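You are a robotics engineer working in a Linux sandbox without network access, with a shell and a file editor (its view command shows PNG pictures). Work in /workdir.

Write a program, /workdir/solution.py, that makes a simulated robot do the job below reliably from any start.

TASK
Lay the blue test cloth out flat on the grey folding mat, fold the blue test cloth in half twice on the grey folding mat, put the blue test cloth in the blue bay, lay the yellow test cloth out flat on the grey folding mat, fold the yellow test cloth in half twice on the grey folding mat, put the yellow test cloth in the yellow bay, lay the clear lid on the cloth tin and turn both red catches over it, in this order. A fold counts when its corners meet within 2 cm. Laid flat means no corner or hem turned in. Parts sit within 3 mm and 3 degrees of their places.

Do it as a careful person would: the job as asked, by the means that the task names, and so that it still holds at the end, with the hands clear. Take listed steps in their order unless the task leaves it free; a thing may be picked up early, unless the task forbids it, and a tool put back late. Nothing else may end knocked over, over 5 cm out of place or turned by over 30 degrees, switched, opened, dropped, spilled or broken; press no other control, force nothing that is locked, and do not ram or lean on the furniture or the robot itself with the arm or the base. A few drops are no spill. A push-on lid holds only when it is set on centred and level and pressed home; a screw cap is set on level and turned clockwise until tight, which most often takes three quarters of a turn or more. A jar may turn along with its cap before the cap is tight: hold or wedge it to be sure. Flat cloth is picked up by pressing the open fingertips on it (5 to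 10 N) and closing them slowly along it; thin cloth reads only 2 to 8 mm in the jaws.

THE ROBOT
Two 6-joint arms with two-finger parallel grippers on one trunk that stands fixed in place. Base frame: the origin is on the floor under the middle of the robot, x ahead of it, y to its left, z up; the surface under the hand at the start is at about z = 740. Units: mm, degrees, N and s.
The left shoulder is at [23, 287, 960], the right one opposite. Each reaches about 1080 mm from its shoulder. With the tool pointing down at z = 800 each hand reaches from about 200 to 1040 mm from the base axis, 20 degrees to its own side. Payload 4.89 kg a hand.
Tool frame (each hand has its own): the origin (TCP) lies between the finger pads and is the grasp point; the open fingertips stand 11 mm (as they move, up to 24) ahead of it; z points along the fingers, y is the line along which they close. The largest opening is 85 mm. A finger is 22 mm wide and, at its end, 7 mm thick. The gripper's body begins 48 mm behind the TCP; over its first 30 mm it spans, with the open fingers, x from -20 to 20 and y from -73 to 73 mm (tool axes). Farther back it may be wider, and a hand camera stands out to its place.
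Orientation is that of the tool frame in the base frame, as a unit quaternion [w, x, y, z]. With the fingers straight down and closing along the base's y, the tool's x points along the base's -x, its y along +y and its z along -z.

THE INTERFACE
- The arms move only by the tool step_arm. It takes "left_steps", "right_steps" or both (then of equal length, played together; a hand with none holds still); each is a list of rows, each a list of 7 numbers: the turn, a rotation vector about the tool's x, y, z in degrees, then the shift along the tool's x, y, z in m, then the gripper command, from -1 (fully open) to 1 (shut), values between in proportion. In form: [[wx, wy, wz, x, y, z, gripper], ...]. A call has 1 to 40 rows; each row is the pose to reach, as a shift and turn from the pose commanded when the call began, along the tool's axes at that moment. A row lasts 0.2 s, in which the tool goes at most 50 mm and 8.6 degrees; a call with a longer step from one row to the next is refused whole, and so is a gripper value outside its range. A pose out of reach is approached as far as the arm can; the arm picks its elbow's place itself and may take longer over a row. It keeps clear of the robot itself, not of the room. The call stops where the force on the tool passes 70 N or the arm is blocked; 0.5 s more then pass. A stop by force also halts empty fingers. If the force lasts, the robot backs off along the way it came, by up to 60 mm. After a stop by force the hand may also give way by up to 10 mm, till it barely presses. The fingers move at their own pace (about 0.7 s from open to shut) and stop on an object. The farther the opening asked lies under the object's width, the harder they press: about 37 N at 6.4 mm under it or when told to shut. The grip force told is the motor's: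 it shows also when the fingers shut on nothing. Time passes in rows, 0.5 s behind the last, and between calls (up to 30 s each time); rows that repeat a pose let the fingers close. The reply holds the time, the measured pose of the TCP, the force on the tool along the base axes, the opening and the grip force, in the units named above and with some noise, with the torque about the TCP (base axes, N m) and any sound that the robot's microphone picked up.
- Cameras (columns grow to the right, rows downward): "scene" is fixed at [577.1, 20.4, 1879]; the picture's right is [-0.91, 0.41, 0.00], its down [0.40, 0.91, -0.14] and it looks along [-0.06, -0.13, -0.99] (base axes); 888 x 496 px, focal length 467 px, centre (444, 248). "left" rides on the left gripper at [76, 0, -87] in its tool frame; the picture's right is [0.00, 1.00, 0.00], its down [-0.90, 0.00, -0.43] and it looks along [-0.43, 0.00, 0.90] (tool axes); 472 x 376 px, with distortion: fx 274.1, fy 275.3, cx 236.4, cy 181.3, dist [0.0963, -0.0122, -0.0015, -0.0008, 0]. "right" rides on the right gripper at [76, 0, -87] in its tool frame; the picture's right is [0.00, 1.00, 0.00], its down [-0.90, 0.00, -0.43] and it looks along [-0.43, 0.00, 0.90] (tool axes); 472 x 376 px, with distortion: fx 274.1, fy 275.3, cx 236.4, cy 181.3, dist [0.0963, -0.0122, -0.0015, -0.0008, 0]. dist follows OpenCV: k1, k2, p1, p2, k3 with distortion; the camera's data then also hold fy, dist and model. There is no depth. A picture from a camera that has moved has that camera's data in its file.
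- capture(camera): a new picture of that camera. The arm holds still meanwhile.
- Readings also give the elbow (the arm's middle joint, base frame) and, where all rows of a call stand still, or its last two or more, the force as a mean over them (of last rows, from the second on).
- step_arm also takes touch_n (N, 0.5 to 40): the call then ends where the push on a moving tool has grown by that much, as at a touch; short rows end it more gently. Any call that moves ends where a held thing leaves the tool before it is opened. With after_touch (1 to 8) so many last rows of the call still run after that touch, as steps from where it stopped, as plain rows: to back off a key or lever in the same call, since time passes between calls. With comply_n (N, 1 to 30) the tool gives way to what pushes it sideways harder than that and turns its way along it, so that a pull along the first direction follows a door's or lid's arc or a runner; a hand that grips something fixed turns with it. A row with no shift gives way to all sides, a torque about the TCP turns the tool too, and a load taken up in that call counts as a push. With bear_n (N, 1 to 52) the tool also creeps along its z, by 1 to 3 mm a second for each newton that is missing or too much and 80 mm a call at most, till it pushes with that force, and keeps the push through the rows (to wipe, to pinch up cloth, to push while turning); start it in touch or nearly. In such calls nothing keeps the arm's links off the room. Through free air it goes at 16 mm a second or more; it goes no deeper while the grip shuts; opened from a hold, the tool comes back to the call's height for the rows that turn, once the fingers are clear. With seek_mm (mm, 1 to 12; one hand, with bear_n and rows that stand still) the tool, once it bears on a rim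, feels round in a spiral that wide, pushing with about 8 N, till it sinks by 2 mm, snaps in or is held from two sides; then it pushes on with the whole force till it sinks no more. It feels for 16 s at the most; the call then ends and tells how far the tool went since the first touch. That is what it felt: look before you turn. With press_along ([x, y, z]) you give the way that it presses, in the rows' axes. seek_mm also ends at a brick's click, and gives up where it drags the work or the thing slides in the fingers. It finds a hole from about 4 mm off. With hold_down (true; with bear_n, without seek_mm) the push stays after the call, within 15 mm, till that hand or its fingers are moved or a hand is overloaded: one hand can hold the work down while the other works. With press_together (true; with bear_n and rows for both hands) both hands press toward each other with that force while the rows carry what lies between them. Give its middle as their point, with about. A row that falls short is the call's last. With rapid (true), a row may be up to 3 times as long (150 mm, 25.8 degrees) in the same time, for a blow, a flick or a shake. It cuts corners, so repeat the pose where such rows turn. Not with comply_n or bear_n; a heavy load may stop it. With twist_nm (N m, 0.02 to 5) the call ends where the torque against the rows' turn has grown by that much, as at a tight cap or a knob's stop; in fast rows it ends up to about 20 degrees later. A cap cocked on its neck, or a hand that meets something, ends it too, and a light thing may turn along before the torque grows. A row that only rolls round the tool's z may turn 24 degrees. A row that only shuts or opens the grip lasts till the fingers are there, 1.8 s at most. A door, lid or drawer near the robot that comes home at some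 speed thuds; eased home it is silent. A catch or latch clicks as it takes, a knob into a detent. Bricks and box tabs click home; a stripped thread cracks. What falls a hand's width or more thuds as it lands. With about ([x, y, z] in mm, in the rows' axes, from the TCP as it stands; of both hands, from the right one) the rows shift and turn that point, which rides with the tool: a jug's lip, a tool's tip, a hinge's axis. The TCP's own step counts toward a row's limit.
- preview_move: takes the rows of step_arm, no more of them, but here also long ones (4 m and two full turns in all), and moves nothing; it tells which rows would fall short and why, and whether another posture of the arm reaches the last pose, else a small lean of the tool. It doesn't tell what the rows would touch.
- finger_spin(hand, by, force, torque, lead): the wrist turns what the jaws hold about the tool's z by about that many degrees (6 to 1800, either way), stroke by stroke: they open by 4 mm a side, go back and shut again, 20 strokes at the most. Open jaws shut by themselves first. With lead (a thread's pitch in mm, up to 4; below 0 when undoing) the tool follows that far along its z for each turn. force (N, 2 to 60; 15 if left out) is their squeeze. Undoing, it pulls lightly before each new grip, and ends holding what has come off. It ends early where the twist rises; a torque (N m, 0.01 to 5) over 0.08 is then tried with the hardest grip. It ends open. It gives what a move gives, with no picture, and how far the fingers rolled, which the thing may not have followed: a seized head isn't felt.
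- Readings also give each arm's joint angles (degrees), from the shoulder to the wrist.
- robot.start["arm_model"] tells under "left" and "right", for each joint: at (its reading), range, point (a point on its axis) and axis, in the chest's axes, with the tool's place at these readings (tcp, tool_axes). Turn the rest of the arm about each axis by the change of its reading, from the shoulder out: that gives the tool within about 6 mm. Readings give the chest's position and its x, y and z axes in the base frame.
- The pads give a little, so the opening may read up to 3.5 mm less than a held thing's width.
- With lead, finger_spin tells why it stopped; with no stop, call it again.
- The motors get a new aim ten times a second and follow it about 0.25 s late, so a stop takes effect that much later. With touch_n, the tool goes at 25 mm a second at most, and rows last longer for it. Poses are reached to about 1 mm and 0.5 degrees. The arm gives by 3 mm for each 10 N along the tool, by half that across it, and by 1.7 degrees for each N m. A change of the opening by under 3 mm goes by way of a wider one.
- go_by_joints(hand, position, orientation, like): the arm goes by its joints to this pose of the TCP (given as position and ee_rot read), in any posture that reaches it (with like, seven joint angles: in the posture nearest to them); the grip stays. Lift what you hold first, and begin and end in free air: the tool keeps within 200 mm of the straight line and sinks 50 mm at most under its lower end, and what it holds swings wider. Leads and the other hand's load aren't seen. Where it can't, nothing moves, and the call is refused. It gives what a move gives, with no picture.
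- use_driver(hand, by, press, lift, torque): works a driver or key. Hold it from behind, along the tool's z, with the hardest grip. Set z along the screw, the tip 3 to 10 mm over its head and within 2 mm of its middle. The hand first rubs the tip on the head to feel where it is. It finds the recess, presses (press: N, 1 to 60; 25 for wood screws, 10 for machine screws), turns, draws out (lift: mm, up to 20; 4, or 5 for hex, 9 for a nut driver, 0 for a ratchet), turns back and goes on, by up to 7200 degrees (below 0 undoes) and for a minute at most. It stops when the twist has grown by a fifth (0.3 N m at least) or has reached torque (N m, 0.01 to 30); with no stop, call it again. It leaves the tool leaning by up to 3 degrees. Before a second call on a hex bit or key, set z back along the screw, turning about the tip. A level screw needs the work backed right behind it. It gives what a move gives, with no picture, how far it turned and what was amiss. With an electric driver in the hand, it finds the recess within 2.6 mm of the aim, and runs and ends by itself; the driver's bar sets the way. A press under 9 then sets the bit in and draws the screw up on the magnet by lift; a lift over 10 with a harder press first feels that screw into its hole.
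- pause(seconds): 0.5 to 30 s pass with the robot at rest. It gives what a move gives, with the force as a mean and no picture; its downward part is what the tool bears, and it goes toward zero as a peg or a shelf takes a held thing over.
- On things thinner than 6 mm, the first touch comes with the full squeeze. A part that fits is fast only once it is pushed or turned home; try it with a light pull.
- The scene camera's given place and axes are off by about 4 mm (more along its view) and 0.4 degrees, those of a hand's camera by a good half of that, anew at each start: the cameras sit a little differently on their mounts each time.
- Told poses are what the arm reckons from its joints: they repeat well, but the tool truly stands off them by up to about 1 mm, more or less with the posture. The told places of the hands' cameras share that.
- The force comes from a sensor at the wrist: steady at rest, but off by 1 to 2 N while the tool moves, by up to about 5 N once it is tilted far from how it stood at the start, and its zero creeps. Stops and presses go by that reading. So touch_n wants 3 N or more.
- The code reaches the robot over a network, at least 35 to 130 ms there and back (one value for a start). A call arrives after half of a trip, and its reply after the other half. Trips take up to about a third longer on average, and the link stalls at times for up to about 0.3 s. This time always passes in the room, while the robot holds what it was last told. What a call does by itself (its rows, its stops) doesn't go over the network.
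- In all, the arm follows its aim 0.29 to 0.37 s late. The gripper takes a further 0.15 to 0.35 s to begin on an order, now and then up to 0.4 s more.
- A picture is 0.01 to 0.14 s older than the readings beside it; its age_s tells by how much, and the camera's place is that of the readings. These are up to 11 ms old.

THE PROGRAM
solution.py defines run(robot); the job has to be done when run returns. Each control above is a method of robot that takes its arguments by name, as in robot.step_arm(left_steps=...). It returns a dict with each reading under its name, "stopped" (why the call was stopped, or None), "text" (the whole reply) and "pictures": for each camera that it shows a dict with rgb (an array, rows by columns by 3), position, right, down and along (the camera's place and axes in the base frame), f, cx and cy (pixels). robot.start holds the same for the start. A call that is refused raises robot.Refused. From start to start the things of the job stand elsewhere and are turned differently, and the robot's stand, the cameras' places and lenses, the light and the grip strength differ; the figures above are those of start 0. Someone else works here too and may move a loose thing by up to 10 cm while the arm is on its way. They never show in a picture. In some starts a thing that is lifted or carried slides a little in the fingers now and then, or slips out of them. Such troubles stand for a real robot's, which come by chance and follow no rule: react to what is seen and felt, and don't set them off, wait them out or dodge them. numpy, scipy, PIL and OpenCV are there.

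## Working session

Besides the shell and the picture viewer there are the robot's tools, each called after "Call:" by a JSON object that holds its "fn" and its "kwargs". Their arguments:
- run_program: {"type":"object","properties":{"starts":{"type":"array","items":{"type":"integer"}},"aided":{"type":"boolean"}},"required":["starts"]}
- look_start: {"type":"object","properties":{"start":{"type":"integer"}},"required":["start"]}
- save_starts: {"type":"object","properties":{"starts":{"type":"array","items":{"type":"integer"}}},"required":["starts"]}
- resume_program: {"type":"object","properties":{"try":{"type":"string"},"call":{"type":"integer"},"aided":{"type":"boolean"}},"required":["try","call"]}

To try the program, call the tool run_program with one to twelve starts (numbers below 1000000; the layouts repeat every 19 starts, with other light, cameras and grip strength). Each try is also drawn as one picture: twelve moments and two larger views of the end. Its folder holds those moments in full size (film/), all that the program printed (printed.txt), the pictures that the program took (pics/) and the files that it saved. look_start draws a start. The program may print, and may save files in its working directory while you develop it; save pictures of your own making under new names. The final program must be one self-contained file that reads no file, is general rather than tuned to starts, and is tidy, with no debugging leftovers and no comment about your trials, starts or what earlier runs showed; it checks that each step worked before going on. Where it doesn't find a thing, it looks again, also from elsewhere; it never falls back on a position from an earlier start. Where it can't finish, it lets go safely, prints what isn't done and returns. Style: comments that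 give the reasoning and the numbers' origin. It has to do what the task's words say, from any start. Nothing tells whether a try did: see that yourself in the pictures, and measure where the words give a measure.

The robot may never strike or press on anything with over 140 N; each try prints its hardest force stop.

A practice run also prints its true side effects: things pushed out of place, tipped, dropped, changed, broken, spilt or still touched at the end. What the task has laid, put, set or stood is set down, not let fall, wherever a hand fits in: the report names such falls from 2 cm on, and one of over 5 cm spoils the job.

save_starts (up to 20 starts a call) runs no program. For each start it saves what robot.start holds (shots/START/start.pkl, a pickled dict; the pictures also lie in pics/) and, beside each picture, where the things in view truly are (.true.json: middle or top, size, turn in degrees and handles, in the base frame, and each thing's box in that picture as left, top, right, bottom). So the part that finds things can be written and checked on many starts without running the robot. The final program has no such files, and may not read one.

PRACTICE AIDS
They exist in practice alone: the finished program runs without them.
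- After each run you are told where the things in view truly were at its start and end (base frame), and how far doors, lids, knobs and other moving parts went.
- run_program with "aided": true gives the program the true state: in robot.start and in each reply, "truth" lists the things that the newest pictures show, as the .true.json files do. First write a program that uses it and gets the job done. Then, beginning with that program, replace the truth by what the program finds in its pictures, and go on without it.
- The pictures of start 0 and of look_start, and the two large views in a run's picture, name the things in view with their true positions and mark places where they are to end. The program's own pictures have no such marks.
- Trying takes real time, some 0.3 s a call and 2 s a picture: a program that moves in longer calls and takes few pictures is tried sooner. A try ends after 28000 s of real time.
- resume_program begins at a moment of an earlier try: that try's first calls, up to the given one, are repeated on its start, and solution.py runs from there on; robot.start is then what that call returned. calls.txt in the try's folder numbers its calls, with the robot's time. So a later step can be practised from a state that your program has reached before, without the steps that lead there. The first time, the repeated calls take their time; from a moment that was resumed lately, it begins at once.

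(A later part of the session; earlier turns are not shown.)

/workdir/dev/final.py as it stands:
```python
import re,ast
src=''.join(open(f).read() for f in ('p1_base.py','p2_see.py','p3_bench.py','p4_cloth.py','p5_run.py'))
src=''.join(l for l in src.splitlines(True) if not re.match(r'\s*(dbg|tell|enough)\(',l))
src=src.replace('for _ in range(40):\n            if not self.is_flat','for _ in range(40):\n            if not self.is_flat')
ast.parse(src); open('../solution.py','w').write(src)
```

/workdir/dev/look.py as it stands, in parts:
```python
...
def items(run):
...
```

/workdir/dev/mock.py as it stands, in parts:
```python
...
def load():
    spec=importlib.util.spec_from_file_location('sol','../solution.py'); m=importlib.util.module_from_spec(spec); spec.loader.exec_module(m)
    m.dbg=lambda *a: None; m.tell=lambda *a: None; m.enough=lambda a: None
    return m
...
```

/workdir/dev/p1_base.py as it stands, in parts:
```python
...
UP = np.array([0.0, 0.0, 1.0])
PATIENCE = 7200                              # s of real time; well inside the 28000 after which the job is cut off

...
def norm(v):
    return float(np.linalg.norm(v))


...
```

Call:
{"fn": "run_program", "kwargs": {"starts": [200,201,202,203,204,205,206,207,208,209,210,211]}}

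```text
start 200: the program ran to its end; ended at 807 s after 355 calls; force stops 0; side effects: none; picture: runs/070_start200/film.png
truly, at the start (base frame, mm): blue test cloth middle [809.0, 7.0, 754.0], its own corners [[713.0, 11.0, 741.0], [683.0, -36.0, 741.0], [858.0, -115.0, 764.0], [896.0, 82.0, 745.0]], 40% lying open; grey folding mat top [495.0, -132.0, 742.0], turned -90.0 degrees; blue bay top [450.0, -492.0, 744.0], turned -90.0 degrees; yellow test cloth middle [851.0, -303.0, 755.0], its own corners [[837.0, -253.0, 740.0], [784.0, -328.0, 752.0], [892.0, -421.0, 741.0], [931.0, -278.0, 741.0]], 28% lying open; yellow bay top [630.0, -492.0, 744.0], turned -90.0 degrees; clear tin lid middle [507.0, 126.0, 759.0], turned -166.0 degrees; back turn catch middle [732.0, -488.0, 800.0], turned to 0.0 degrees (shut 0.0, open 90.0); cloth tin middle [540.0, -492.0, 765.0], turned -90.0 degrees; front turn catch middle [348.0, -488.0, 800.0], turned to -0.0 degrees (shut 0.0, open 90.0)
truly, at the end (base frame, mm): blue test cloth middle [443.0, -494.0, 747.0], its own corners [[512.0, -440.0, 745.0], [518.0, -441.0, 750.0], [518.0, -440.0, 751.0], [515.0, -441.0, 752.0]], 27% lying open; grey folding mat top [495.0, -132.0, 742.0], turned -90.0 degrees; blue bay top [450.0, -492.0, 744.0], turned -90.0 degrees; yellow test cloth middle [630.0, -490.0, 748.0], its own corners [[560.0, -435.0, 745.0], [576.0, -446.0, 747.0], [564.0, -428.0, 759.0], [567.0, -438.0, 745.0]], 26% lying open; yellow bay top [630.0, -492.0, 744.0], turned -90.0 degrees; clear tin lid middle [539.0, -493.0, 798.0], turned -90.0 degrees; front turn catch middle [352.0, -492.0, 800.0], turned to 90.0 degrees (shut 0.0, open 90.0); cloth tin middle [540.0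, -492.0, 765.0], turned -90.0 degrees; back turn catch middle [727.0, -492.0, 800.0], turned to 89.9 degrees (shut 0.0, open 90.0)
truly, parts that move: back turn catch turns from 0 (shut) to 90 (open) degrees: 0 at the start, 0 to 89.9 on the way, 89.9 at the end; front turn catch turns from 0 (shut) to 90 (open) degrees: -0 at the start, -0 to 90 on the way, 90 at the end
Done: find and clear the mat
Done: lay out, fold and stow the blue cloth
Done: lay out, fold and stow the yellow cloth
Done: lay the lid on the tin
Done: turn both catches

start 201: the program ran to its end; ended at 604 s after 261 calls; force stops 0; side effects: none; picture: runs/070_start201/film.png
truly, at the start (base frame, mm): blue test cloth middle [909.0, 57.0, 754.0], its own corners [[813.0, 61.0, 741.0], [783.0, 14.0, 741.0], [958.0, -65.0, 764.0], [996.0, 132.0, 745.0]], 40% lying open; grey folding mat top [595.0, -82.0, 742.0], turned -90.0 degrees; blue bay top [550.0, -442.0, 744.0], turned -90.0 degrees; yellow test cloth middle [959.0, -198.0, 755.0], its own corners [[952.0, -151.0, 741.0], [881.0, -191.0, 759.0], [962.0, -324.0, 741.0], [1038.0, -199.0, 741.0]], 27% lying open; yellow bay top [730.0, -442.0, 744.0], turned -90.0 degrees; clear tin lid middle [708.0, 286.0, 757.0], turned 98.0 degrees; front turn catch middle [448.0, -438.0, 800.0], turned to -0.0 degrees (shut 0.0, open 90.0); cloth tin middle [640.0, -442.0, 765.0], turned -90.0 degrees; back turn catch middle [832.0, -438.0, 800.0], turned to 0.0 degrees (shut 0.0, open 90.0)
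truly, at the end (base frame, mm): blue test cloth middle [550.0, -440.0, 747.0], its own corners [[610.0, -378.0, 745.0], [619.0, -381.0, 745.0], [620.0, -377.0, 746.0], [618.0, -387.0, 750.0]], 27% lying open; grey folding mat top [595.0, -82.0, 742.0], turned -90.0 degrees; blue bay top [549.0, -441.0, 744.0], turned -90.0 degrees; yellow test cloth middle [733.0, -438.0, 748.0], its own corners [[661.0, -374.0, 745.0], [659.0, -384.0, 750.0], [679.0, -380.0, 754.0], [660.0, -384.0, 745.0]], 27% lying open; yellow bay top [729.0, -441.0, 744.0], turned -90.0 degrees; clear tin lid middle [638.0, -440.0, 798.0], turned 90.0 degrees; front turn catch middle [451.0, -441.0, 800.0], turned to 90.0 degrees (shut 0.0, open 90.0); cloth tin middle [639.0, -441.0, 765.0], turned -90.0 degrees; back turn catch middle [826.0, -442.0, 800.0], turned to 90.0 degrees (shut 0.0, open 90.0)
truly, parts that move: front turn catch turns from 0 (shut) to 90 (open) degrees: -0 at the start, -0 to 90 on the way, 90 at the end; back turn catch turns from 0 (shut) to 90 (open) degrees: 0 at the start, 0 to 90 on the way, 90 at the end
Done: find and clear the mat
Done: lay out, fold and stow the blue cloth
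Done: lay out, fold and stow the yellow cloth
Done: lay the lid on the tin
Done: turn both catches

start 202: the program ran to its end; ended at 629 s after 275 calls; force stops 0; side effects: none; picture: runs/070_start202/film.png
truly, at the start (base frame, mm): blue test cloth middle [847.0, -9.0, 757.0], its own corners [[756.0, -13.0, 741.0], [760.0, -91.0, 741.0], [868.0, -118.0, 743.0], [964.0, 82.0, 743.0]], 40% lying open; grey folding mat top [495.0, -182.0, 742.0], turned -90.0 degrees; blue bay top [450.0, -542.0, 744.0], turned -90.0 degrees; yellow test cloth middle [796.0, -295.0, 756.0], its own corners [[789.0, -234.0, 740.0], [718.0, -294.0, 756.0], [820.0, -417.0, 741.0], [882.0, -293.0, 741.0]], 28% lying open; yellow bay top [630.0, -542.0, 744.0], turned -90.0 degrees; clear tin lid middle [527.0, 79.0, 759.0], turned 161.0 degrees; front turn catch middle [348.0, -538.0, 800.0], turned to -0.0 degrees (shut 0.0, open 90.0); cloth tin middle [540.0, -542.0, 765.0], turned -90.0 degrees; back turn catch middle [732.0, -538.0, 800.0], turned to 0.0 degrees (shut 0.0, open 90.0)
truly, at the end (base frame, mm): blue test cloth middle [446.0, -539.0, 747.0], its own corners [[517.0, -481.0, 748.0], [511.0, -486.0, 744.0], [519.0, -485.0, 745.0], [521.0, -486.0, 745.0]], 27% lying open; grey folding mat top [495.0, -182.0, 742.0], turned -90.0 degrees; blue bay top [449.0, -541.0, 744.0], turned -90.0 degrees; yellow test cloth middle [632.0, -541.0, 747.0], its own corners [[563.0, -483.0, 752.0], [568.0, -487.0, 745.0], [564.0, -485.0, 750.0], [559.0, -485.0, 752.0]], 26% lying open; yellow bay top [629.0, -541.0, 744.0], turned -90.0 degrees; clear tin lid middle [538.0, -540.0, 798.0], turned 90.0 degrees; front turn catch middle [352.0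, -541.0, 800.0], turned to 90.0 degrees (shut 0.0, open 90.0); cloth tin middle [539.0, -541.0, 765.0], turned -90.0 degrees; back turn catch middle [727.0, -541.0, 800.0], turned to 90.0 degrees (shut 0.0, open 90.0)
truly, parts that move: front turn catch turns from 0 (shut) to 90 (open) degrees: -0 at the start, -0 to 90 on the way, 90 at the end; back turn catch turns from 0 (shut) to 90 (open) degrees: 0 at the start, 0 to 90 on the way, 90 at the end
Done: find and clear the mat
Done: lay out, fold and stow the blue cloth
Done: lay out, fold and stow the yellow cloth
Done: lay the lid on the tin
Done: turn both catches

start 203: the program ran to its end; ended at 726 s after 317 calls; force stops 0; side effects: none; picture: runs/070_start203/film.png
truly, at the start (base frame, mm): blue test cloth middle [887.0, 69.0, 755.0], its own corners [[797.0, 79.0, 741.0], [808.0, -7.0, 741.0], [912.0, -24.0, 741.0], [1024.0, 121.0, 742.0]], 36% lying open; grey folding mat top [545.0, -82.0, 742.0], turned -90.0 degrees; blue bay top [500.0, -442.0, 744.0], turned -90.0 degrees; yellow test cloth middle [919.0, -206.0, 761.0], its own corners [[910.0, -151.0, 754.0], [866.0, -249.0, 741.0], [972.0, -317.0, 741.0], [994.0, -158.0, 741.0]], 25% lying open; yellow bay top [680.0, -442.0, 744.0], turned -90.0 degrees; clear tin lid middle [562.0, 241.0, 758.0], turned 90.0 degrees; front turn catch middle [398.0, -438.0, 800.0], turned to -0.0 degrees (shut 0.0, open 90.0); cloth tin middle [590.0, -442.0, 765.0], turned -90.0 degrees; back turn catch middle [782.0, -438.0, 800.0], turned to 0.0 degrees (shut 0.0, open 90.0)
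truly, at the end (base frame, mm): blue test cloth middle [499.0, -441.0, 748.0], its own corners [[567.0, -383.0, 755.0], [562.0, -388.0, 744.0], [569.0, -382.0, 745.0], [571.0, -380.0, 746.0]], 27% lying open; grey folding mat top [545.0, -82.0, 742.0], turned -90.0 degrees; blue bay top [500.0, -441.0, 744.0], turned -90.0 degrees; yellow test cloth middle [684.0, -440.0, 748.0], its own corners [[618.0, -381.0, 751.0], [611.0, -381.0, 746.0], [613.0, -384.0, 745.0], [620.0, -386.0, 745.0]], 26% lying open; yellow bay top [680.0, -441.0, 744.0], turned -90.0 degrees; clear tin lid middle [589.0, -442.0, 798.0], turned 90.0 degrees; front turn catch middle [402.0, -441.0, 800.0], turned to 90.0 degrees (shut 0.0, open 90.0); cloth tin middle [590.0, -441.0, 765.0], turned -90.0 degrees; back turn catch middle [777.0, -441.0, 800.0], turned to 90.0 degrees (shut 0.0, open 90.0)
truly, parts that move: front turn catch turns from 0 (shut) to 90 (open) degrees: -0 at the start, -0 to 90 on the way, 90 at the end; back turn catch turns from 0 (shut) to 90 (open) degrees: 0 at the start, 0 to 90 on the way, 90 at the end
Done: find and clear the mat
The blue cloth is not folded true; it is laid out anew.
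Done: lay out, fold and stow the blue cloth
Done: lay out, fold and stow the yellow cloth
Done: lay the lid on the tin
Done: turn both catches

start 204: the program ran to its end; ended at 1056 s after 464 calls; force stops 0; side effects: none; picture: runs/070_start204/film.png
truly, at the start (base frame, mm): blue test cloth middle [809.0, 57.0, 754.0], its own corners [[713.0, 61.0, 741.0], [683.0, 14.0, 741.0], [858.0, -65.0, 764.0], [896.0, 132.0, 745.0]], 40% lying open; grey folding mat top [495.0, -82.0, 742.0], turned -90.0 degrees; blue bay top [450.0, -442.0, 744.0], turned -90.0 degrees; yellow test cloth middle [839.0, -201.0, 754.0], its own corners [[796.0, -133.0, 753.0], [770.0, -227.0, 748.0], [889.0, -316.0, 742.0], [905.0, -158.0, 741.0]], 32% lying open; yellow bay top [630.0, -442.0, 744.0], turned -90.0 degrees; clear tin lid middle [683.0, 293.0, 757.0], turned 90.0 degrees; front turn catch middle [348.0, -438.0, 800.0], turned to -0.0 degrees (shut 0.0, open 90.0); cloth tin middle [540.0, -442.0, 765.0], turned -90.0 degrees; back turn catch middle [732.0, -438.0, 800.0], turned to 0.0 degrees (shut 0.0, open 90.0)
truly, at the end (base frame, mm): blue test cloth middle [447.0, -442.0, 748.0], its own corners [[510.0, -392.0, 745.0], [514.0, -390.0, 758.0], [518.0, -375.0, 747.0], [518.0, -380.0, 747.0]], 27% lying open; grey folding mat top [495.0, -82.0, 742.0], turned -90.0 degrees; blue bay top [448.0, -441.0, 744.0], turned -90.0 degrees; yellow test cloth middle [632.0, -438.0, 748.0], its own corners [[562.0, -375.0, 754.0], [569.0, -388.0, 750.0], [573.0, -378.0, 745.0], [562.0, -377.0, 745.0]], 27% lying open; yellow bay top [628.0, -441.0, 744.0], turned -90.0 degrees; clear tin lid middle [537.0, -440.0, 798.0], turned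 90.0 degrees; front turn catch middle [351.0, -440.0, 800.0], turned to 90.0 degrees (shut 0.0, open 90.0); cloth tin middle [538.0, -441.0, 765.0], turned -90.0 degrees; back turn catch middle [726.0, -441.0, 800.0], turned to 90.0 degrees (shut 0.0, open 90.0)
truly, parts that move: front turn catch turns from 0 (shut) to 90 (open) degrees: -0 at the start, -0 to 90 on the way, 90 at the end; back turn catch turns from 0 (shut) to 90 (open) degrees: 0 at the start, 0 to 90 on the way, 90 at the end
Done: find and clear the mat
The blue cloth is not folded true; it is laid out anew.
Done: lay out, fold and stow the blue cloth
The yellow cloth is not folded true; it is laid out anew.
Done: lay out, fold and stow the yellow cloth
Done: lay the lid on the tin
Done: turn both catches

start 205: the program ran to its end; ended at 1862 s after 796 calls; force stops 0; side effects: none; picture: runs/070_start205/film.png
truly, at the start (base frame, mm): blue test cloth middle [859.0, 57.0, 754.0], its own corners [[763.0, 61.0, 741.0], [733.0, 14.0, 741.0], [908.0, -65.0, 764.0], [946.0, 132.0, 745.0]], 40% lying open; grey folding mat top [545.0, -82.0, 742.0], turned -90.0 degrees; blue bay top [500.0, -442.0, 744.0], turned -90.0 degrees; yellow test cloth middle [898.0, -245.0, 754.0], its own corners [[877.0, -188.0, 740.0], [816.0, -260.0, 754.0], [954.0, -347.0, 741.0], [977.0, -232.0, 741.0]], 28% lying open; yellow bay top [680.0, -442.0, 744.0], turned -90.0 degrees; clear tin lid middle [650.0, 274.0, 757.0], turned -84.0 degrees; front turn catch middle [398.0, -438.0, 800.0], turned to -0.0 degrees (shut 0.0, open 90.0); cloth tin middle [590.0, -442.0, 765.0], turned -90.0 degrees; back turn catch middle [782.0, -438.0, 800.0], turned to 0.0 degrees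 (shut 0.0, open 90.0)
truly, at the end (base frame, mm): blue test cloth middle [498.0, -441.0, 750.0], its own corners [[565.0, -385.0, 745.0], [564.0, -396.0, 754.0], [572.0, -390.0, 755.0], [568.0, -390.0, 745.0]], 25% lying open; grey folding mat top [545.0, -82.0, 742.0], turned -90.0 degrees; blue bay top [500.0, -442.0, 744.0], turned -90.0 degrees; yellow test cloth middle [683.0, -439.0, 748.0], its own corners [[619.0, -374.0, 746.0], [610.0, -380.0, 745.0], [613.0, -385.0, 745.0], [621.0, -380.0, 745.0]], 26% lying open; yellow bay top [680.0, -442.0, 744.0], turned -90.0 degrees; clear tin lid middle [590.0, -441.0, 798.0], turned -90.0 degrees; front turn catch middle [403.0, -442.0, 800.0], turned to 90.0 degrees (shut 0.0, open 90.0); cloth tin middle [590.0, -442.0, 765.0], turned -90.0 degrees; back turn catch middle [778.0, -442.0, 800.0], turned to 90.0 degrees (shut 0.0, open 90.0)
truly, parts that move: front turn catch turns from 0 (shut) to 90 (open) degrees: -0 at the start, -0 to 90 on the way, 90 at the end; back turn catch turns from 0 (shut) to 90 (open) degrees: 0 at the start, 0 to 90 on the way, 90 at the end
Done: find and clear the mat
The blue cloth is not folded true; it is laid out anew.
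The blue cloth is not folded true; it is laid out anew.
Done: lay out, fold and stow the blue cloth
The yellow cloth is not folded true; it is laid out anew.
Done: lay out, fold and stow the yellow cloth
Done: lay the lid on the tin
Done: turn both catches

start 206: the program ran to its end; ended at 691 s after 298 calls; force stops 0; side effects: none; picture: runs/070_start206/film.png
truly, at the start (base frame, mm): blue test cloth middle [759.0, 31.0, 755.0], its own corners [[669.0, 41.0, 741.0], [680.0, -29.0, 741.0], [808.0, -88.0, 745.0], [884.0, 72.0, 747.0]], 35% lying open; grey folding mat top [445.0, -82.0, 742.0], turned -90.0 degrees; blue bay top [400.0, -442.0, 744.0], turned -90.0 degrees; yellow test cloth middle [781.0, -218.0, 757.0], its own corners [[761.0, -162.0, 741.0], [714.0, -238.0, 765.0], [810.0, -343.0, 741.0], [861.0, -201.0, 741.0]], 28% lying open; yellow bay top [580.0, -442.0, 744.0], turned -90.0 degrees; clear tin lid middle [545.0, 304.0, 757.0], turned -93.0 degrees; back turn catch middle [682.0, -438.0, 800.0], turned to 0.0 degrees (shut 0.0, open 90.0); cloth tin middle [490.0, -442.0, 765.0], turned -90.0 degrees; front turn catch middle [298.0, -438.0, 800.0], turned to -0.0 degrees (shut 0.0, open 90.0)
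truly, at the end (base frame, mm): blue test cloth middle [398.0, -441.0, 749.0], its own corners [[469.0, -385.0, 747.0], [464.0, -392.0, 759.0], [458.0, -379.0, 745.0], [467.0, -386.0, 745.0]], 25% lying open; grey folding mat top [445.0, -82.0, 742.0], turned -90.0 degrees; blue bay top [400.0, -442.0, 744.0], turned -90.0 degrees; yellow test cloth middle [581.0, -440.0, 748.0], its own corners [[510.0, -383.0, 746.0], [514.0, -385.0, 753.0], [510.0, -381.0, 755.0], [515.0, -389.0, 745.0]], 26% lying open; yellow bay top [580.0, -442.0, 744.0], turned -90.0 degrees; clear tin lid middle [489.0, -441.0, 798.0], turned -90.0 degrees; front turn catch middle [302.0, -442.0, 800.0], turned to 90.0 degrees (shut 0.0, open 90.0); cloth tin middle [490.0, -442.0, 765.0], turned -90.0 degrees; back turn catch middle [677.0, -442.0, 800.0], turned to 89.5 degrees (shut 0.0, open 90.0)
truly, parts that move: back turn catch turns from 0 (shut) to 90 (open) degrees: 0 at the start, 0 to 89.5 on the way, 89.5 at the end; front turn catch turns from 0 (shut) to 90 (open) degrees: -0 at the start, -0 to 90 on the way, 90 at the end
Done: find and clear the mat
Done: lay out, fold and stow the blue cloth
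Done: lay out, fold and stow the yellow cloth
Done: lay the lid on the tin
Done: turn both catches

start 207: the program ran to its end; ended at 1481 s after 664 calls; force stops 0; side effects: none; picture: runs/070_start207/film.png
truly, at the start (base frame, mm): blue test cloth middle [872.0, 40.0, 755.0], its own corners [[788.0, 50.0, 741.0], [806.0, -23.0, 741.0], [888.0, -62.0, 741.0], [997.0, 105.0, 745.0]], 37% lying open; grey folding mat top [545.0, -82.0, 742.0], turned -90.0 degrees; blue bay top [500.0, -442.0, 744.0], turned -90.0 degrees; yellow test cloth middle [903.0, -193.0, 758.0], its own corners [[889.0, -152.0, 741.0], [843.0, -231.0, 741.0], [958.0, -303.0, 741.0], [982.0, -144.0, 741.0]], 27% lying open; yellow bay top [680.0, -442.0, 744.0], turned -90.0 degrees; clear tin lid middle [507.0, 201.0, 759.0], turned 179.0 degrees; front turn catch middle [398.0, -438.0, 800.0], turned to -0.0 degrees (shut 0.0, open 90.0); cloth tin middle [590.0, -442.0, 765.0], turned -90.0 degrees; back turn catch middle [782.0, -438.0, 800.0], turned to 0.0 degrees (shut 0.0, open 90.0)
truly, at the end (base frame, mm): blue test cloth middle [496.0, -440.0, 748.0], its own corners [[556.0, -375.0, 745.0], [564.0, -378.0, 745.0], [565.0, -381.0, 763.0], [561.0, -392.0, 761.0]], 27% lying open; grey folding mat top [545.0, -82.0, 742.0], turned -90.0 degrees; blue bay top [498.0, -441.0, 744.0], turned -90.0 degrees; yellow test cloth middle [682.0, -441.0, 749.0], its own corners [[612.0, -383.0, 745.0], [608.0, -393.0, 750.0], [611.0, -384.0, 745.0], [616.0, -387.0, 745.0]], 25% lying open; yellow bay top [678.0, -441.0, 744.0], turned -90.0 degrees; clear tin lid middle [587.0, -440.0, 798.0], turned -90.0 degrees; front turn catch middle [401.0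, -441.0, 800.0], turned to 90.0 degrees (shut 0.0, open 90.0); cloth tin middle [588.0, -441.0, 765.0], turned -90.0 degrees; back turn catch middle [776.0, -441.0, 800.0], turned to 90.0 degrees (shut 0.0, open 90.0)
truly, parts that move: front turn catch turns from 0 (shut) to 90 (open) degrees: -0 at the start, -0 to 90 on the way, 90 at the end; back turn catch turns from 0 (shut) to 90 (open) degrees: 0 at the start, 0 to 90 on the way, 90 at the end
Done: find and clear the mat
The blue cloth is not folded true; it is laid out anew.
The blue cloth is not folded true; it is laid out anew.
Done: lay out, fold and stow the blue cloth
The yellow cloth is not folded true; it is laid out anew.
Done: lay out, fold and stow the yellow cloth
Done: lay the lid on the tin
Done: turn both catches

start 208: the program ran to its end; ended at 960 s after 394 calls; force stops 0; side effects: none; picture: runs/070_start208/film.png
truly, at the start (base frame, mm): blue test cloth middle [913.0, 60.0, 757.0], its own corners [[839.0, 50.0, 741.0], [846.0, -21.0, 741.0], [952.0, -51.0, 741.0], [1021.0, 142.0, 749.0]], 34% lying open; grey folding mat top [545.0, -82.0, 742.0], turned -90.0 degrees; blue bay top [500.0, -442.0, 744.0], turned -90.0 degrees; yellow test cloth middle [882.0, -204.0, 759.0], its own corners [[863.0, -153.0, 741.0], [835.0, -242.0, 747.0], [938.0, -316.0, 741.0], [945.0, -177.0, 741.0]], 27% lying open; yellow bay top [680.0, -442.0, 744.0], turned -90.0 degrees; clear tin lid middle [670.0, 304.0, 757.0], turned -94.0 degrees; front turn catch middle [398.0, -438.0, 800.0], turned to -0.0 degrees (shut 0.0, open 90.0); cloth tin middle [590.0, -442.0, 765.0], turned -90.0 degrees; back turn catch middle [782.0, -438.0, 800.0], turned to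 0.0 degrees (shut 0.0, open 90.0)
truly, at the end (base frame, mm): blue test cloth middle [495.0, -436.0, 747.0], its own corners [[555.0, -379.0, 745.0], [564.0, -376.0, 745.0], [565.0, -376.0, 746.0], [561.0, -382.0, 760.0]], 27% lying open; grey folding mat top [545.0, -82.0, 742.0], turned -90.0 degrees; blue bay top [500.0, -441.0, 744.0], turned -90.0 degrees; yellow test cloth middle [679.0, -440.0, 748.0], its own corners [[609.0, -382.0, 745.0], [610.0, -381.0, 745.0], [615.0, -381.0, 766.0], [616.0, -388.0, 744.0]], 26% lying open; yellow bay top [680.0, -441.0, 744.0], turned -90.0 degrees; clear tin lid middle [589.0, -440.0, 798.0], turned -90.0 degrees; front turn catch middle [402.0, -441.0, 800.0], turned to 90.0 degrees (shut 0.0, open 90.0); cloth tin middle [590.0, -441.0, 765.0], turned -90.0 degrees; back turn catch middle [777.0, -441.0, 800.0], turned to 90.0 degrees (shut 0.0, open 90.0)
truly, parts that move: front turn catch turns from 0 (shut) to 90 (open) degrees: -0 at the start, -0 to 90 on the way, 90 at the end; back turn catch turns from 0 (shut) to 90 (open) degrees: 0 at the start, 0 to 90 on the way, 90 at the end
Done: find and clear the mat
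Done: lay out, fold and stow the blue cloth
The yellow cloth is not folded true; it is laid out anew.
Done: lay out, fold and stow the yellow cloth
Done: lay the lid on the tin
Done: turn both catches

start 209: the program ran to its end; ended at 1312 s after 598 calls; force stops 2, the hardest at 70 N; side effects: none; picture: runs/070_start209/film.png
truly, at the start (base frame, mm): blue test cloth middle [859.0, 57.0, 754.0], its own corners [[763.0, 61.0, 741.0], [733.0, 14.0, 741.0], [908.0, -65.0, 764.0], [946.0, 132.0, 745.0]], 40% lying open; grey folding mat top [545.0, -82.0, 742.0], turned -90.0 degrees; blue bay top [500.0, -442.0, 744.0], turned -90.0 degrees; yellow test cloth middle [867.0, -191.0, 761.0], its own corners [[837.0, -119.0, 756.0], [829.0, -224.0, 741.0], [920.0, -296.0, 741.0], [948.0, -167.0, 741.0]], 27% lying open; yellow bay top [680.0, -442.0, 744.0], turned -90.0 degrees; clear tin lid middle [659.0, 292.0, 757.0], turned 89.0 degrees; front turn catch middle [398.0, -438.0, 800.0], turned to -0.0 degrees (shut 0.0, open 90.0); cloth tin middle [590.0, -442.0, 765.0], turned -90.0 degrees; back turn catch middle [782.0, -438.0, 800.0], turned to 0.0 degrees (shut 0.0, open 90.0)
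truly, at the end (base frame, mm): blue test cloth middle [498.0, -444.0, 748.0], its own corners [[570.0, -387.0, 745.0], [562.0, -394.0, 745.0], [566.0, -386.0, 752.0], [574.0, -388.0, 745.0]], 27% lying open; grey folding mat top [545.0, -82.0, 742.0], turned -90.0 degrees; blue bay top [500.0, -442.0, 744.0], turned -90.0 degrees; yellow test cloth middle [487.0, -95.0, 755.0], its own corners [[617.0, -14.0, 744.0], [456.0, -130.0, 757.0], [389.0, -152.0, 752.0], [528.0, -40.0, 772.0]], 29% lying open; yellow bay top [680.0, -442.0, 744.0], turned -90.0 degrees; clear tin lid middle [659.0, 292.0, 757.0], turned 89.0 degrees; front turn catch middle [398.0, -438.0, 800.0], turned to 0.0 degrees (shut 0.0, open 90.0); cloth tin middle [590.0, -442.0, 765.0], turned -90.0 degrees; back turn catch middle [782.0, -438.0, 800.0], turned to 0.0 degrees (shut 0.0, open 90.0)
truly, parts that move: front turn catch turns from 0 (shut) to 90 (open) degrees: -0 at the start, -0 to -0 on the way, 0 at the end; back turn catch turns from 0 (shut) to 90 (open) degrees: 0 at the start, 0 to 0 on the way, 0 at the end
Done: find and clear the mat
The blue cloth is not folded true; it is laid out anew.
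Done: lay out, fold and stow the blue cloth
Stopped, since the yellow cloth does not lie flat. Not done: lay out, fold and stow the yellow cloth; lay the lid on the tin; turn both catches

start 210: the program ran to its end; ended at 1790 s after 784 calls; force stops 0; side effects: none; picture: runs/070_start210/film.png
truly, at the start (base frame, mm): blue test cloth middle [909.0, 57.0, 754.0], its own corners [[813.0, 61.0, 741.0], [783.0, 14.0, 741.0], [958.0, -65.0, 764.0], [996.0, 132.0, 745.0]], 40% lying open; grey folding mat top [595.0, -82.0, 742.0], turned -90.0 degrees; blue bay top [550.0, -442.0, 744.0], turned -90.0 degrees; yellow test cloth middle [966.0, -205.0, 757.0], its own corners [[936.0, -159.0, 740.0], [907.0, -245.0, 762.0], [1050.0, -291.0, 741.0], [1028.0, -160.0, 741.0]], 27% lying open; yellow bay top [730.0, -442.0, 744.0], turned -90.0 degrees; clear tin lid middle [609.0, 211.0, 759.0], turned -13.0 degrees; front turn catch middle [448.0, -438.0, 800.0], turned to -0.0 degrees (shut 0.0, open 90.0); cloth tin middle [640.0, -442.0, 765.0], turned -90.0 degrees; back turn catch middle [832.0, -438.0, 800.0], turned to 0.0 degrees (shut 0.0, open 90.0)
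truly, at the end (base frame, mm): blue test cloth middle [588.0, -76.0, 744.0], its own corners [[457.0, -209.0, 747.0], [711.0, -206.0, 754.0], [717.0, 47.0, 764.0], [463.0, 59.0, 743.0]], 94% lying open; grey folding mat top [595.0, -82.0, 742.0], turned -90.0 degrees; blue bay top [550.0, -442.0, 744.0], turned -90.0 degrees; yellow test cloth middle [966.0, -205.0, 757.0], its own corners [[936.0, -159.0, 740.0], [907.0, -245.0, 762.0], [1050.0, -291.0, 741.0], [1028.0, -160.0, 741.0]], 27% lying open; yellow bay top [730.0, -442.0, 744.0], turned -90.0 degrees; clear tin lid middle [599.0, 281.0, 757.0], turned -90.0 degrees; front turn catch middle [448.0, -438.0, 800.0], turned to -0.0 degrees (shut 0.0, open 90.0); cloth tin middle [640.0, -442.0, 765.0], turned -90.0 degrees; back turn catch middle [832.0, -438.0, 800.0], turned to 0.0 degrees (shut 0.0, open 90.0)
truly, parts that move: front turn catch turns from 0 (shut) to 90 (open) degrees: -0 at the start, -0 to -0 on the way, -0 at the end; back turn catch turns from 0 (shut) to 90 (open) degrees: 0 at the start, 0 to 0 on the way, 0 at the end
Done: find and clear the mat
The blue cloth is not folded true; it is laid out anew.
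The blue cloth is not folded true; it is laid out anew.
The blue cloth is not folded true; it is laid out anew.
The blue cloth is not folded true; it is laid out anew.
The blue cloth is not folded true; it is laid out anew.
Stopped, since the time is up. Not done: lay out, fold and stow the blue cloth; lay out, fold and stow the yellow cloth; lay the lid on the tin; turn both catches

start 211: the program ran to its end; ended at 866 s after 376 calls; force stops 0; side effects: none; picture: runs/070_start211/film.png
truly, at the start (base frame, mm): blue test cloth middle [853.0, -5.0, 757.0], its own corners [[763.0, 23.0, 741.0], [775.0, -55.0, 741.0], [885.0, -102.0, 741.0], [982.0, 28.0, 745.0]], 34% lying open; grey folding mat top [495.0, -132.0, 742.0], turned -90.0 degrees; blue bay top [450.0, -492.0, 744.0], turned -90.0 degrees; yellow test cloth middle [783.0, -250.0, 758.0], its own corners [[772.0, -199.0, 740.0], [716.0, -281.0, 741.0], [828.0, -365.0, 741.0], [863.0, -224.0, 741.0]], 28% lying open; yellow bay top [630.0, -492.0, 744.0], turned -90.0 degrees; clear tin lid middle [539.0, 128.0, 759.0], turned 172.0 degrees; front turn catch middle [348.0, -488.0, 800.0], turned to -0.0 degrees (shut 0.0, open 90.0); cloth tin middle [540.0, -492.0, 765.0], turned -90.0 degrees; back turn catch middle [732.0, -488.0, 800.0], turned to 0.0 degrees (shut 0.0, open 90.0)
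truly, at the end (base frame, mm): blue test cloth middle [443.0, -487.0, 747.0], its own corners [[506.0, -430.0, 745.0], [512.0, -427.0, 745.0], [514.0, -427.0, 747.0], [509.0, -429.0, 754.0]], 27% lying open; grey folding mat top [495.0, -132.0, 742.0], turned -90.0 degrees; blue bay top [449.0, -491.0, 744.0], turned -90.0 degrees; yellow test cloth middle [632.0, -487.0, 747.0], its own corners [[562.0, -428.0, 748.0], [564.0, -426.0, 748.0], [572.0, -428.0, 745.0], [565.0, -429.0, 749.0]], 27% lying open; yellow bay top [629.0, -491.0, 744.0], turned -90.0 degrees; clear tin lid middle [538.0, -490.0, 798.0], turned 90.0 degrees; front turn catch middle [351.0, -491.0, 800.0], turned to 89.8 degrees (shut 0.0, open 90.0); cloth tin middle [539.0, -491.0, 765.0], turned -90.0 degrees; back turn catch middle [726.0, -492.0, 800.0], turned to 90.0 degrees (shut 0.0, open 90.0)
truly, parts that move: front turn catch turns from 0 (shut) to 90 (open) degrees: -0 at the start, -0 to 89.8 on the way, 89.8 at the end; back turn catch turns from 0 (shut) to 90 (open) degrees: 0 at the start, 0 to 90 on the way, 90 at the end
Done: find and clear the mat
The blue cloth is not folded true; it is laid out anew.
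Done: lay out, fold and stow the blue cloth
Done: lay out, fold and stow the yellow cloth
Done: lay the lid on the tin
Done: turn both catches
```

```bash
cd /workdir/dev; cat > m70.py <<'E'
import numpy as np, itertools
D={200:([[512,-440,745],[518,-441,750],[518,-440,751],[515,-441,752]],[[560,-435,745],[576,-446,747],[564,-428,759],[567,-438,745]]),
201:([[610,-378,745],[619,-381,745],[620,-377,746],[618,-387,750]],[[661,-374,745],[659,-384,750],[679,-380,754],[660,-384,745]]),
202:([[517,-481,748],[511,-486,744],[519,-485,745],[521,-486,745]],[[563,-483,752],[568,-487,745],[564,-485,750],[559,-485,752]]),
203:([[567,-383,755],[562,-388,744],[569,-382,745],[571,-380,746]],[[618,-381,751],[611,-381,746],[613,-384,745],[620,-386,745]]),
204:([[510,-392,745],[514,-390,758],[518,-375,747],[518,-380,747]],[[562,-375,754],[569,-388,750],[573,-378,745],[562,-377,745]]),
205:([[565,-385,745],[564,-396,754],[572,-390,755],[568,-390,745]],[[619,-374,746],[610,-380,745],[613,-385,745],[621,-380,745]]),
206:([[469,-385,747],[464,-392,759],[458,-379,745],[467,-386,745]],[[510,-383,746],[514,-385,753],[510,-381,755],[515,-389,745]]),
207:([[556,-375,745],[564,-378,745],[565,-381,763],[561,-392,761]],[[612,-383,745],[608,-393,750],[611,-384,745],[616,-387,745]]),
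208:([[555,-379,745],[564,-376,745],[565,-376,746],[561,-382,760]],[[609,-382,745],[610,-381,745],[615,-381,766],[616,-388,744]]),
211:([[506,-430,745],[512,-427,745],[514,-427,747],[509,-429,754]],[[562,-428,748],[564,-426,748],[572,-428,745],[565,-429,749]])}
for s,v in D.items():
    out=[]
    for c in v:
        c=np.array(c,float); P=list(itertools.combinations(range(4),2))
        out.append('3D %.1f  2D %.1f  from-mean %.1f'%(max(np.linalg.norm(c[i]-c[j]) for i,j in P),max(np.linalg.norm((c[i]-c[j])[:2]) for i,j in P),np.linalg.norm(c-c.mean(0),axis=1).max()))
    print(s,' | '.join(out))
E
python m70.py; cd ../runs; for s in 200 201 202 203 204 205 206 207 208 209 210 211; do echo $s $(cut -d' ' -f4- 070_start$s/calls.txt | sort | uniq -c | tr '\n' ';' | cut -c1-300); done; ls 070_start209/pics | wc -l; ls 070_start209/pics | tail -4; cat 070_start209/pics/$(ls 070_start209/pics | grep json | tail -1) | head -c 600
```

```text
200 3D 8.5  2D 6.1  from-mean 5.9 | 3D 24.7  2D 21.6  from-mean 13.6
201 3D 13.0  2D 12.0  from-mean 7.4 | 3D 21.4  2D 20.4  from-mean 15.3
202 3D 10.0  2D 10.0  from-mean 6.4 | 3D 11.6  2D 9.2  from-mean 6.8
203 3D 13.1  2D 12.0  from-mean 7.9 | 3D 10.3  2D 10.3  from-mean 5.7
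204 3D 19.0  2D 18.8  from-mean 10.5 | 3D 15.3  2D 14.8  from-mean 9.0
205 3D 14.2  2D 11.0  from-mean 7.9 | 3D 12.6  2D 12.5  from-mean 6.6
206 3D 20.0  2D 14.3  from-mean 11.9 | 3D 13.7  2D 9.4  from-mean 7.1
207 3D 23.9  2D 17.7  from-mean 12.9 | 3D 11.9  2D 10.8  from-mean 8.2
208 3D 16.4  2D 10.4  from-mean 11.6 | 3D 23.1  2D 9.2  from-mean 16.3
211 3D 9.7  2D 8.5  from-mean 6.4 | 3D 10.4  2D 10.0  from-mean 6.7
200 62 capture; 293 step_arm;
201 53 capture; 208 step_arm;
202 56 capture; 219 step_arm;
203 63 capture; 254 step_arm;
204 89 capture; 375 step_arm;
205 125 capture; 671 step_arm;
206 57 capture; 241 step_arm;
207 114 capture; 550 step_arm;
208 73 capture; 321 step_arm;
209 92 capture; 506 step_arm;
210 126 capture; 658 step_arm;
211 69 capture; 307 step_arm;
190
648_right.json
648_right.png
658_right.json
658_right.png
{"position": [498.8, -80.7, 1202.9], "right": [0.0024, 1.0, 0.0011], "down": [0.9635, -0.0026, 0.2676], "along": [0.2676, 0.0004, -0.9635], "f": 274.1, "cx": 236.4, "cy": 181.3, "fy": 275.3, "dist": [0.0963, -0.0122, -0.0015, -0.0008, 0], "model": "radial", "age_s": 0.039}
```

View /workdir/runs/070_start209/film.png

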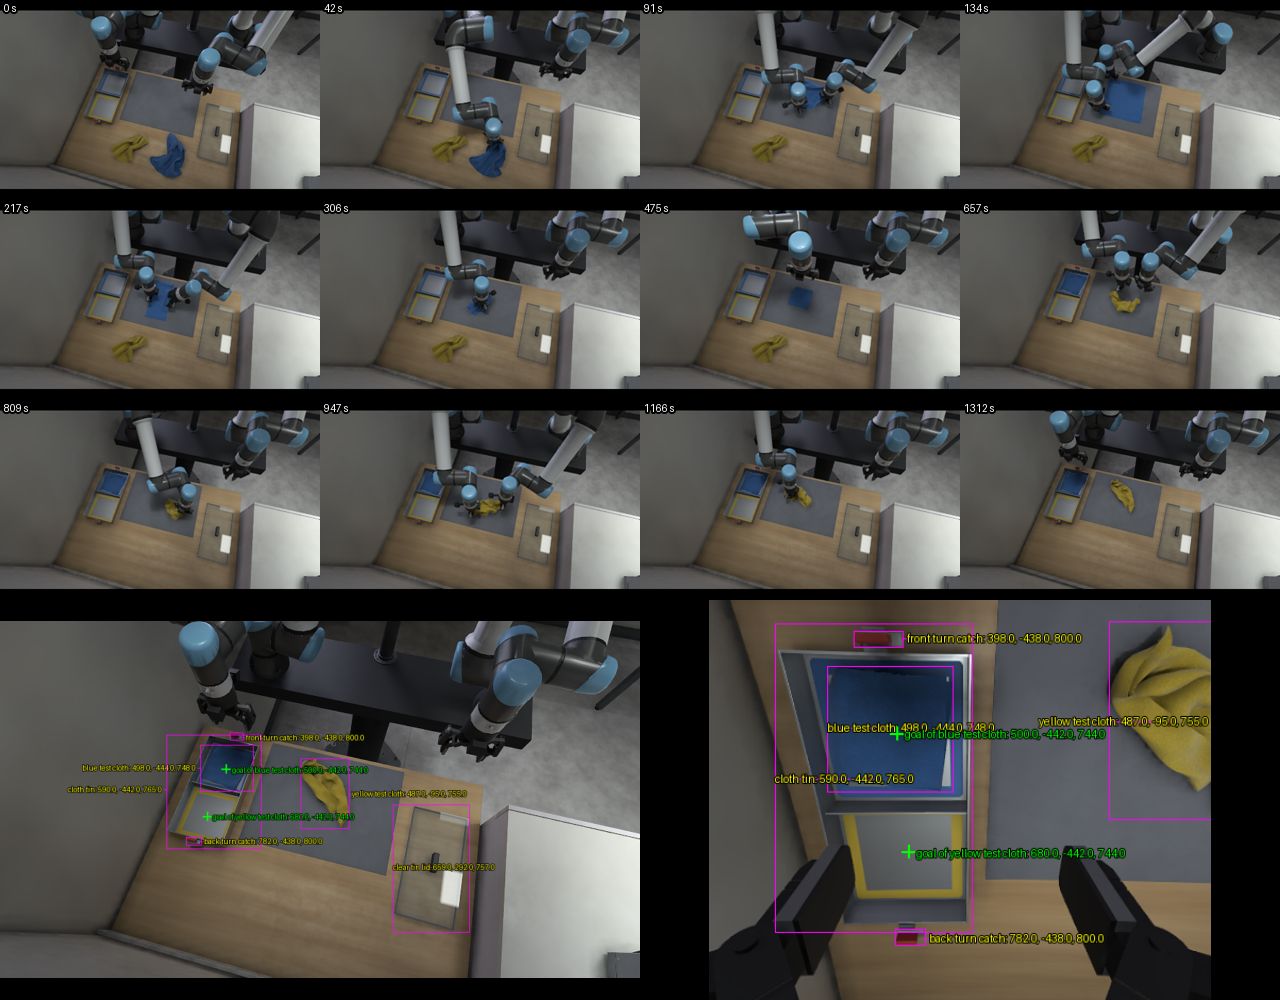

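```bash
cd /workdir/dev; cat > v70.py <<'E'
import glob,json,cv2,numpy as np
def tile(ims,n):
    ims=ims+[np.zeros_like(ims[0])]*(-len(ims)%n)
    return np.vstack([np.hstack(ims[i:i+n]) for i in range(0,len(ims),n)])
for s,first in ((209,250),(210,0)):
    ims=[]
    for f in sorted(glob.glob(f'../runs/070_start{s}/pics/*_right.json')):
        n=int(f.split('/')[-1].split('_')[0]); d=json.load(open(f))
        if n<first or d['position'][2]<1150: continue
        im=cv2.resize(cv2.imread(f[:-4]+'png')[30:330,70:400],(132,120)); cv2.putText(im,str(n),(2,12),0,.4,(0,0,255),1); ims.append(im)
    cv2.imwrite(f'v/f{s}.jpg',tile(ims,10)); print(s,len(ims))
E
python v70.py
```

```text
209 44
210 95
```

View /workdir/dev/v/f209.jpg

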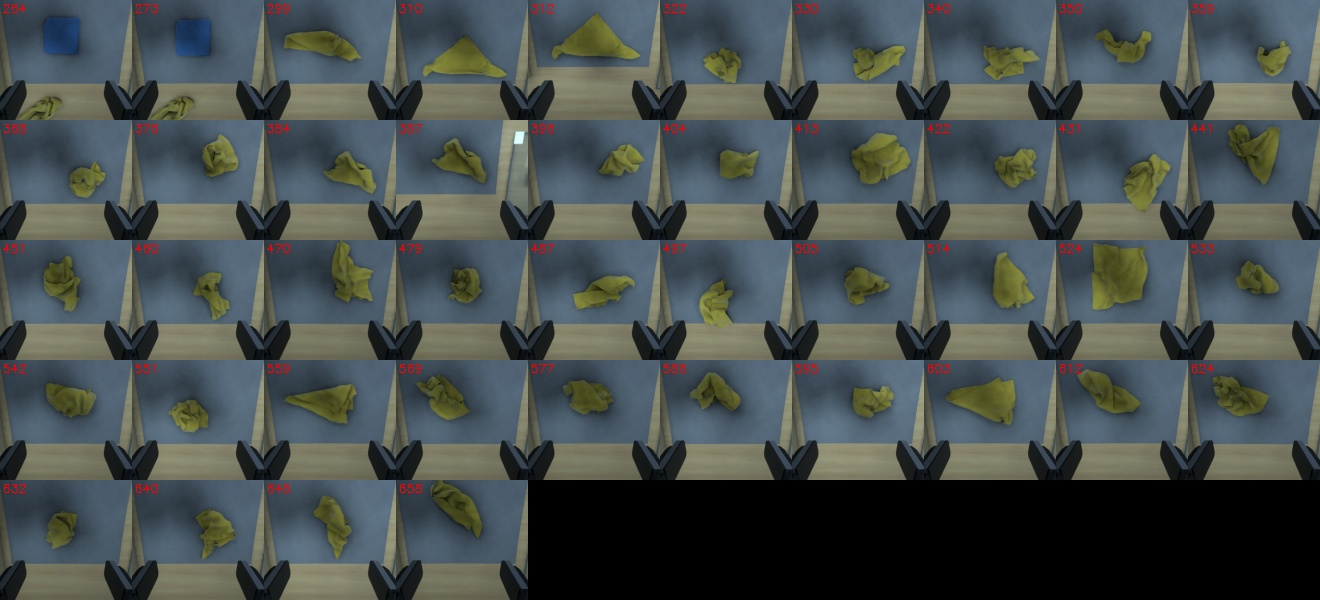

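View /workdir/dev/v/f210.jpg

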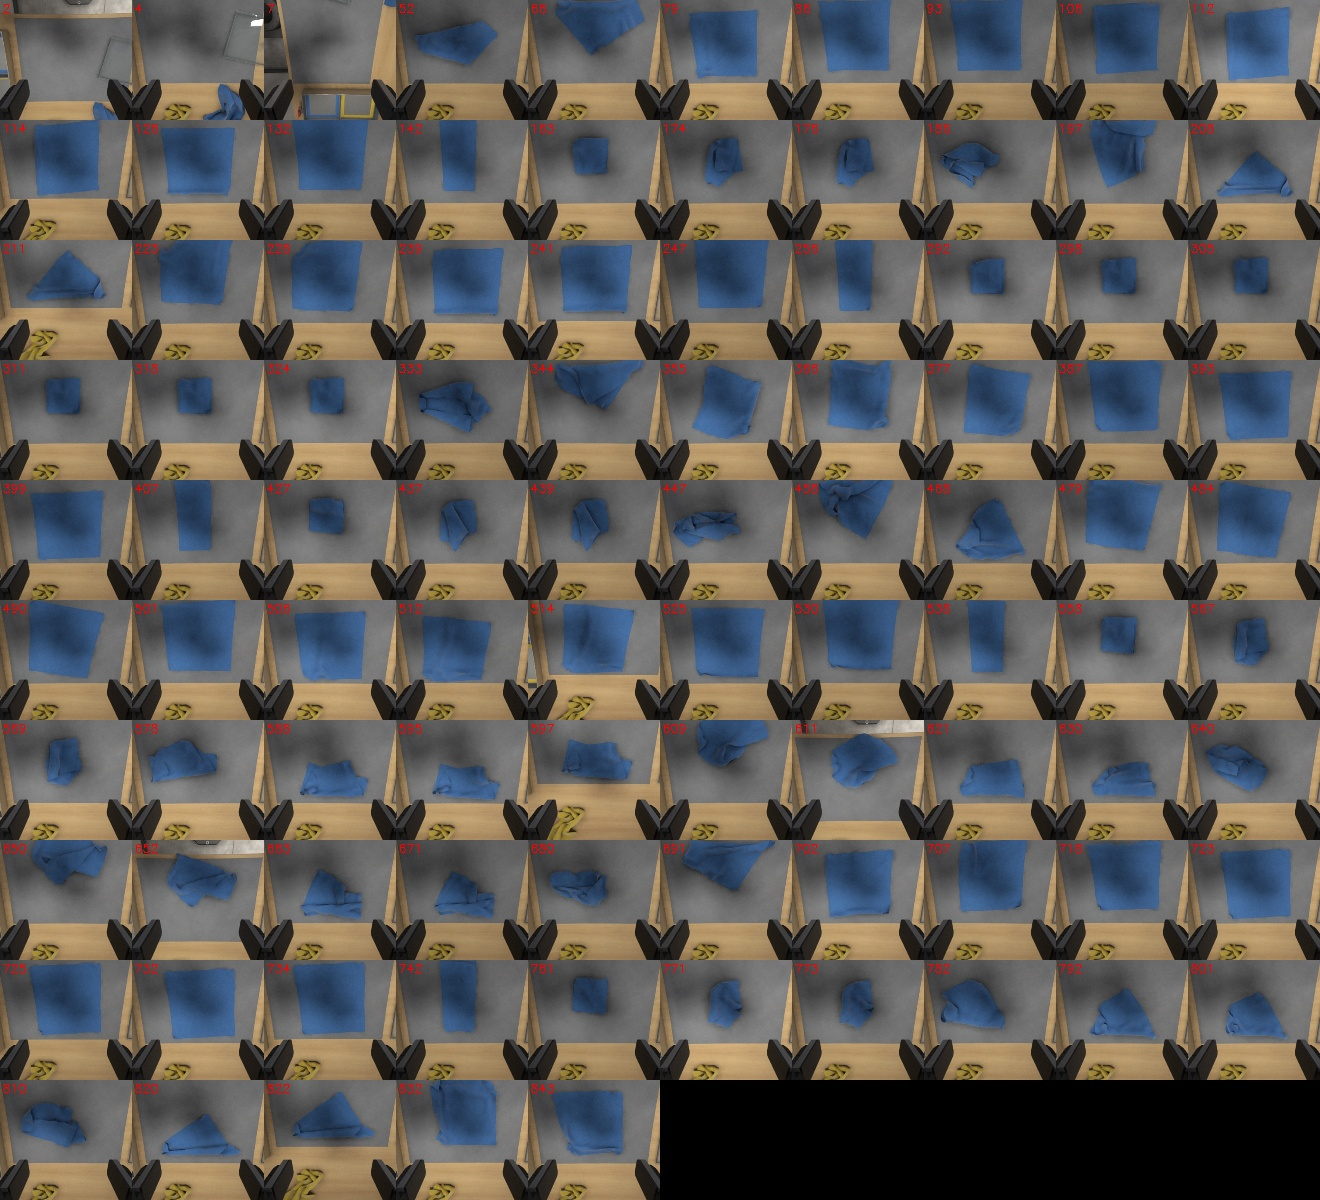

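View /workdir/runs/070_start200/film.png

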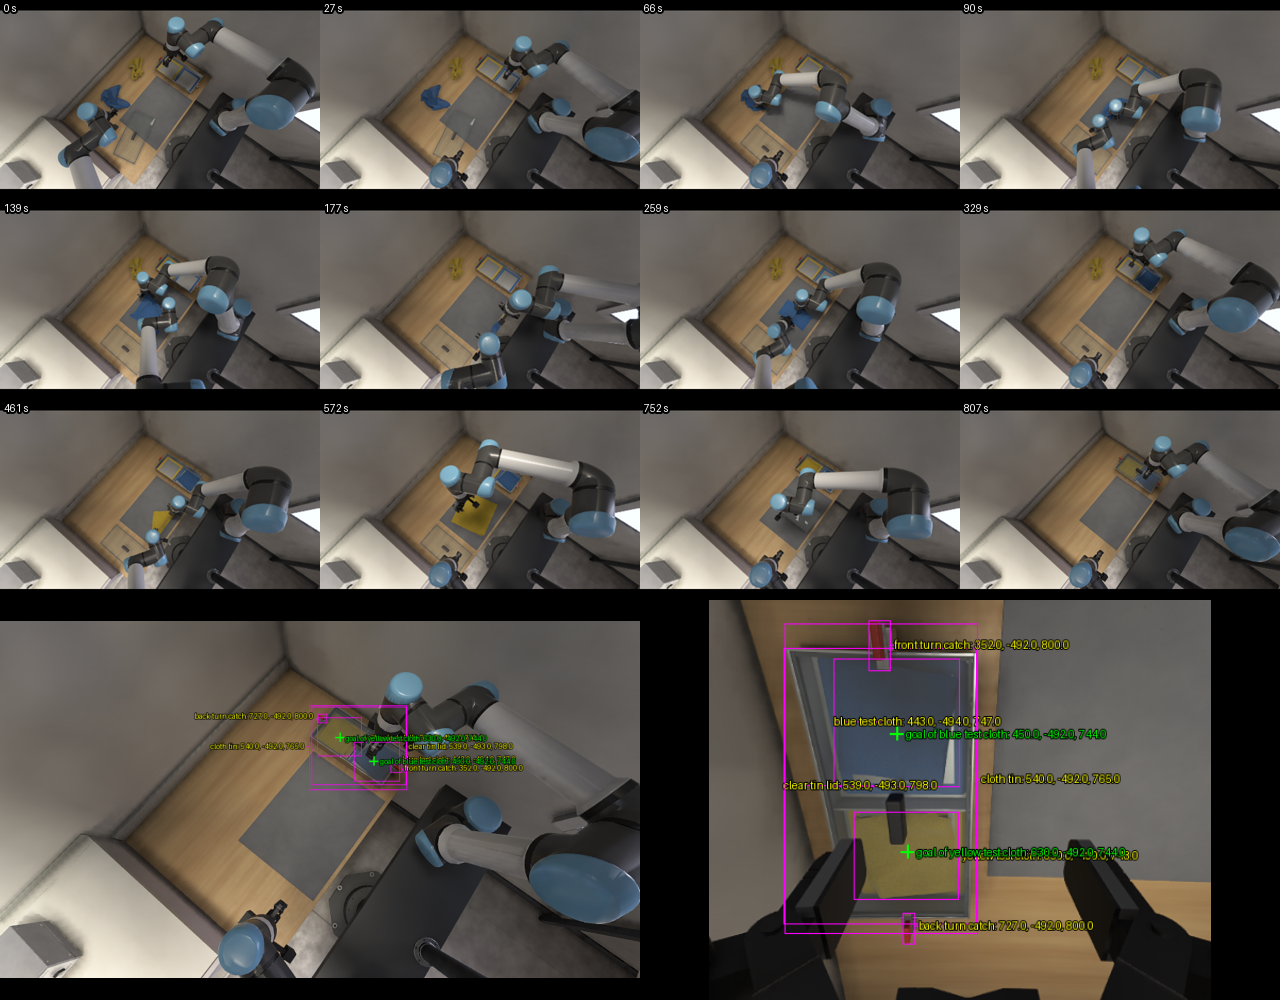

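```bash
cd /workdir/dev; sed -i 's/^PATIENCE = 7200  /PATIENCE = 24000 /' p1_base.py; python final.py; diff ../runs/070_start200/solution.py ../solution.py; python mock.py 2>&1 | tail -1 | cut -c1-80; python -c "
import importlib.util as u
s=u.spec_from_file_location('s','/workdir/solution.py'); m=u.module_from_spec(s); s.loader.exec_module(m); print(m.PATIENCE, callable(m.run))"; grep -c -i -E "dbg|truth" ../solution.py
```

```text
20c20
< PATIENCE = 7200                              # s of real time; well inside the 28000 after which the job is cut off
---
> PATIENCE = 24000                             # s of real time; well inside the 28000 after which the job is cut off
fold2 101; 
24000 True
0
```

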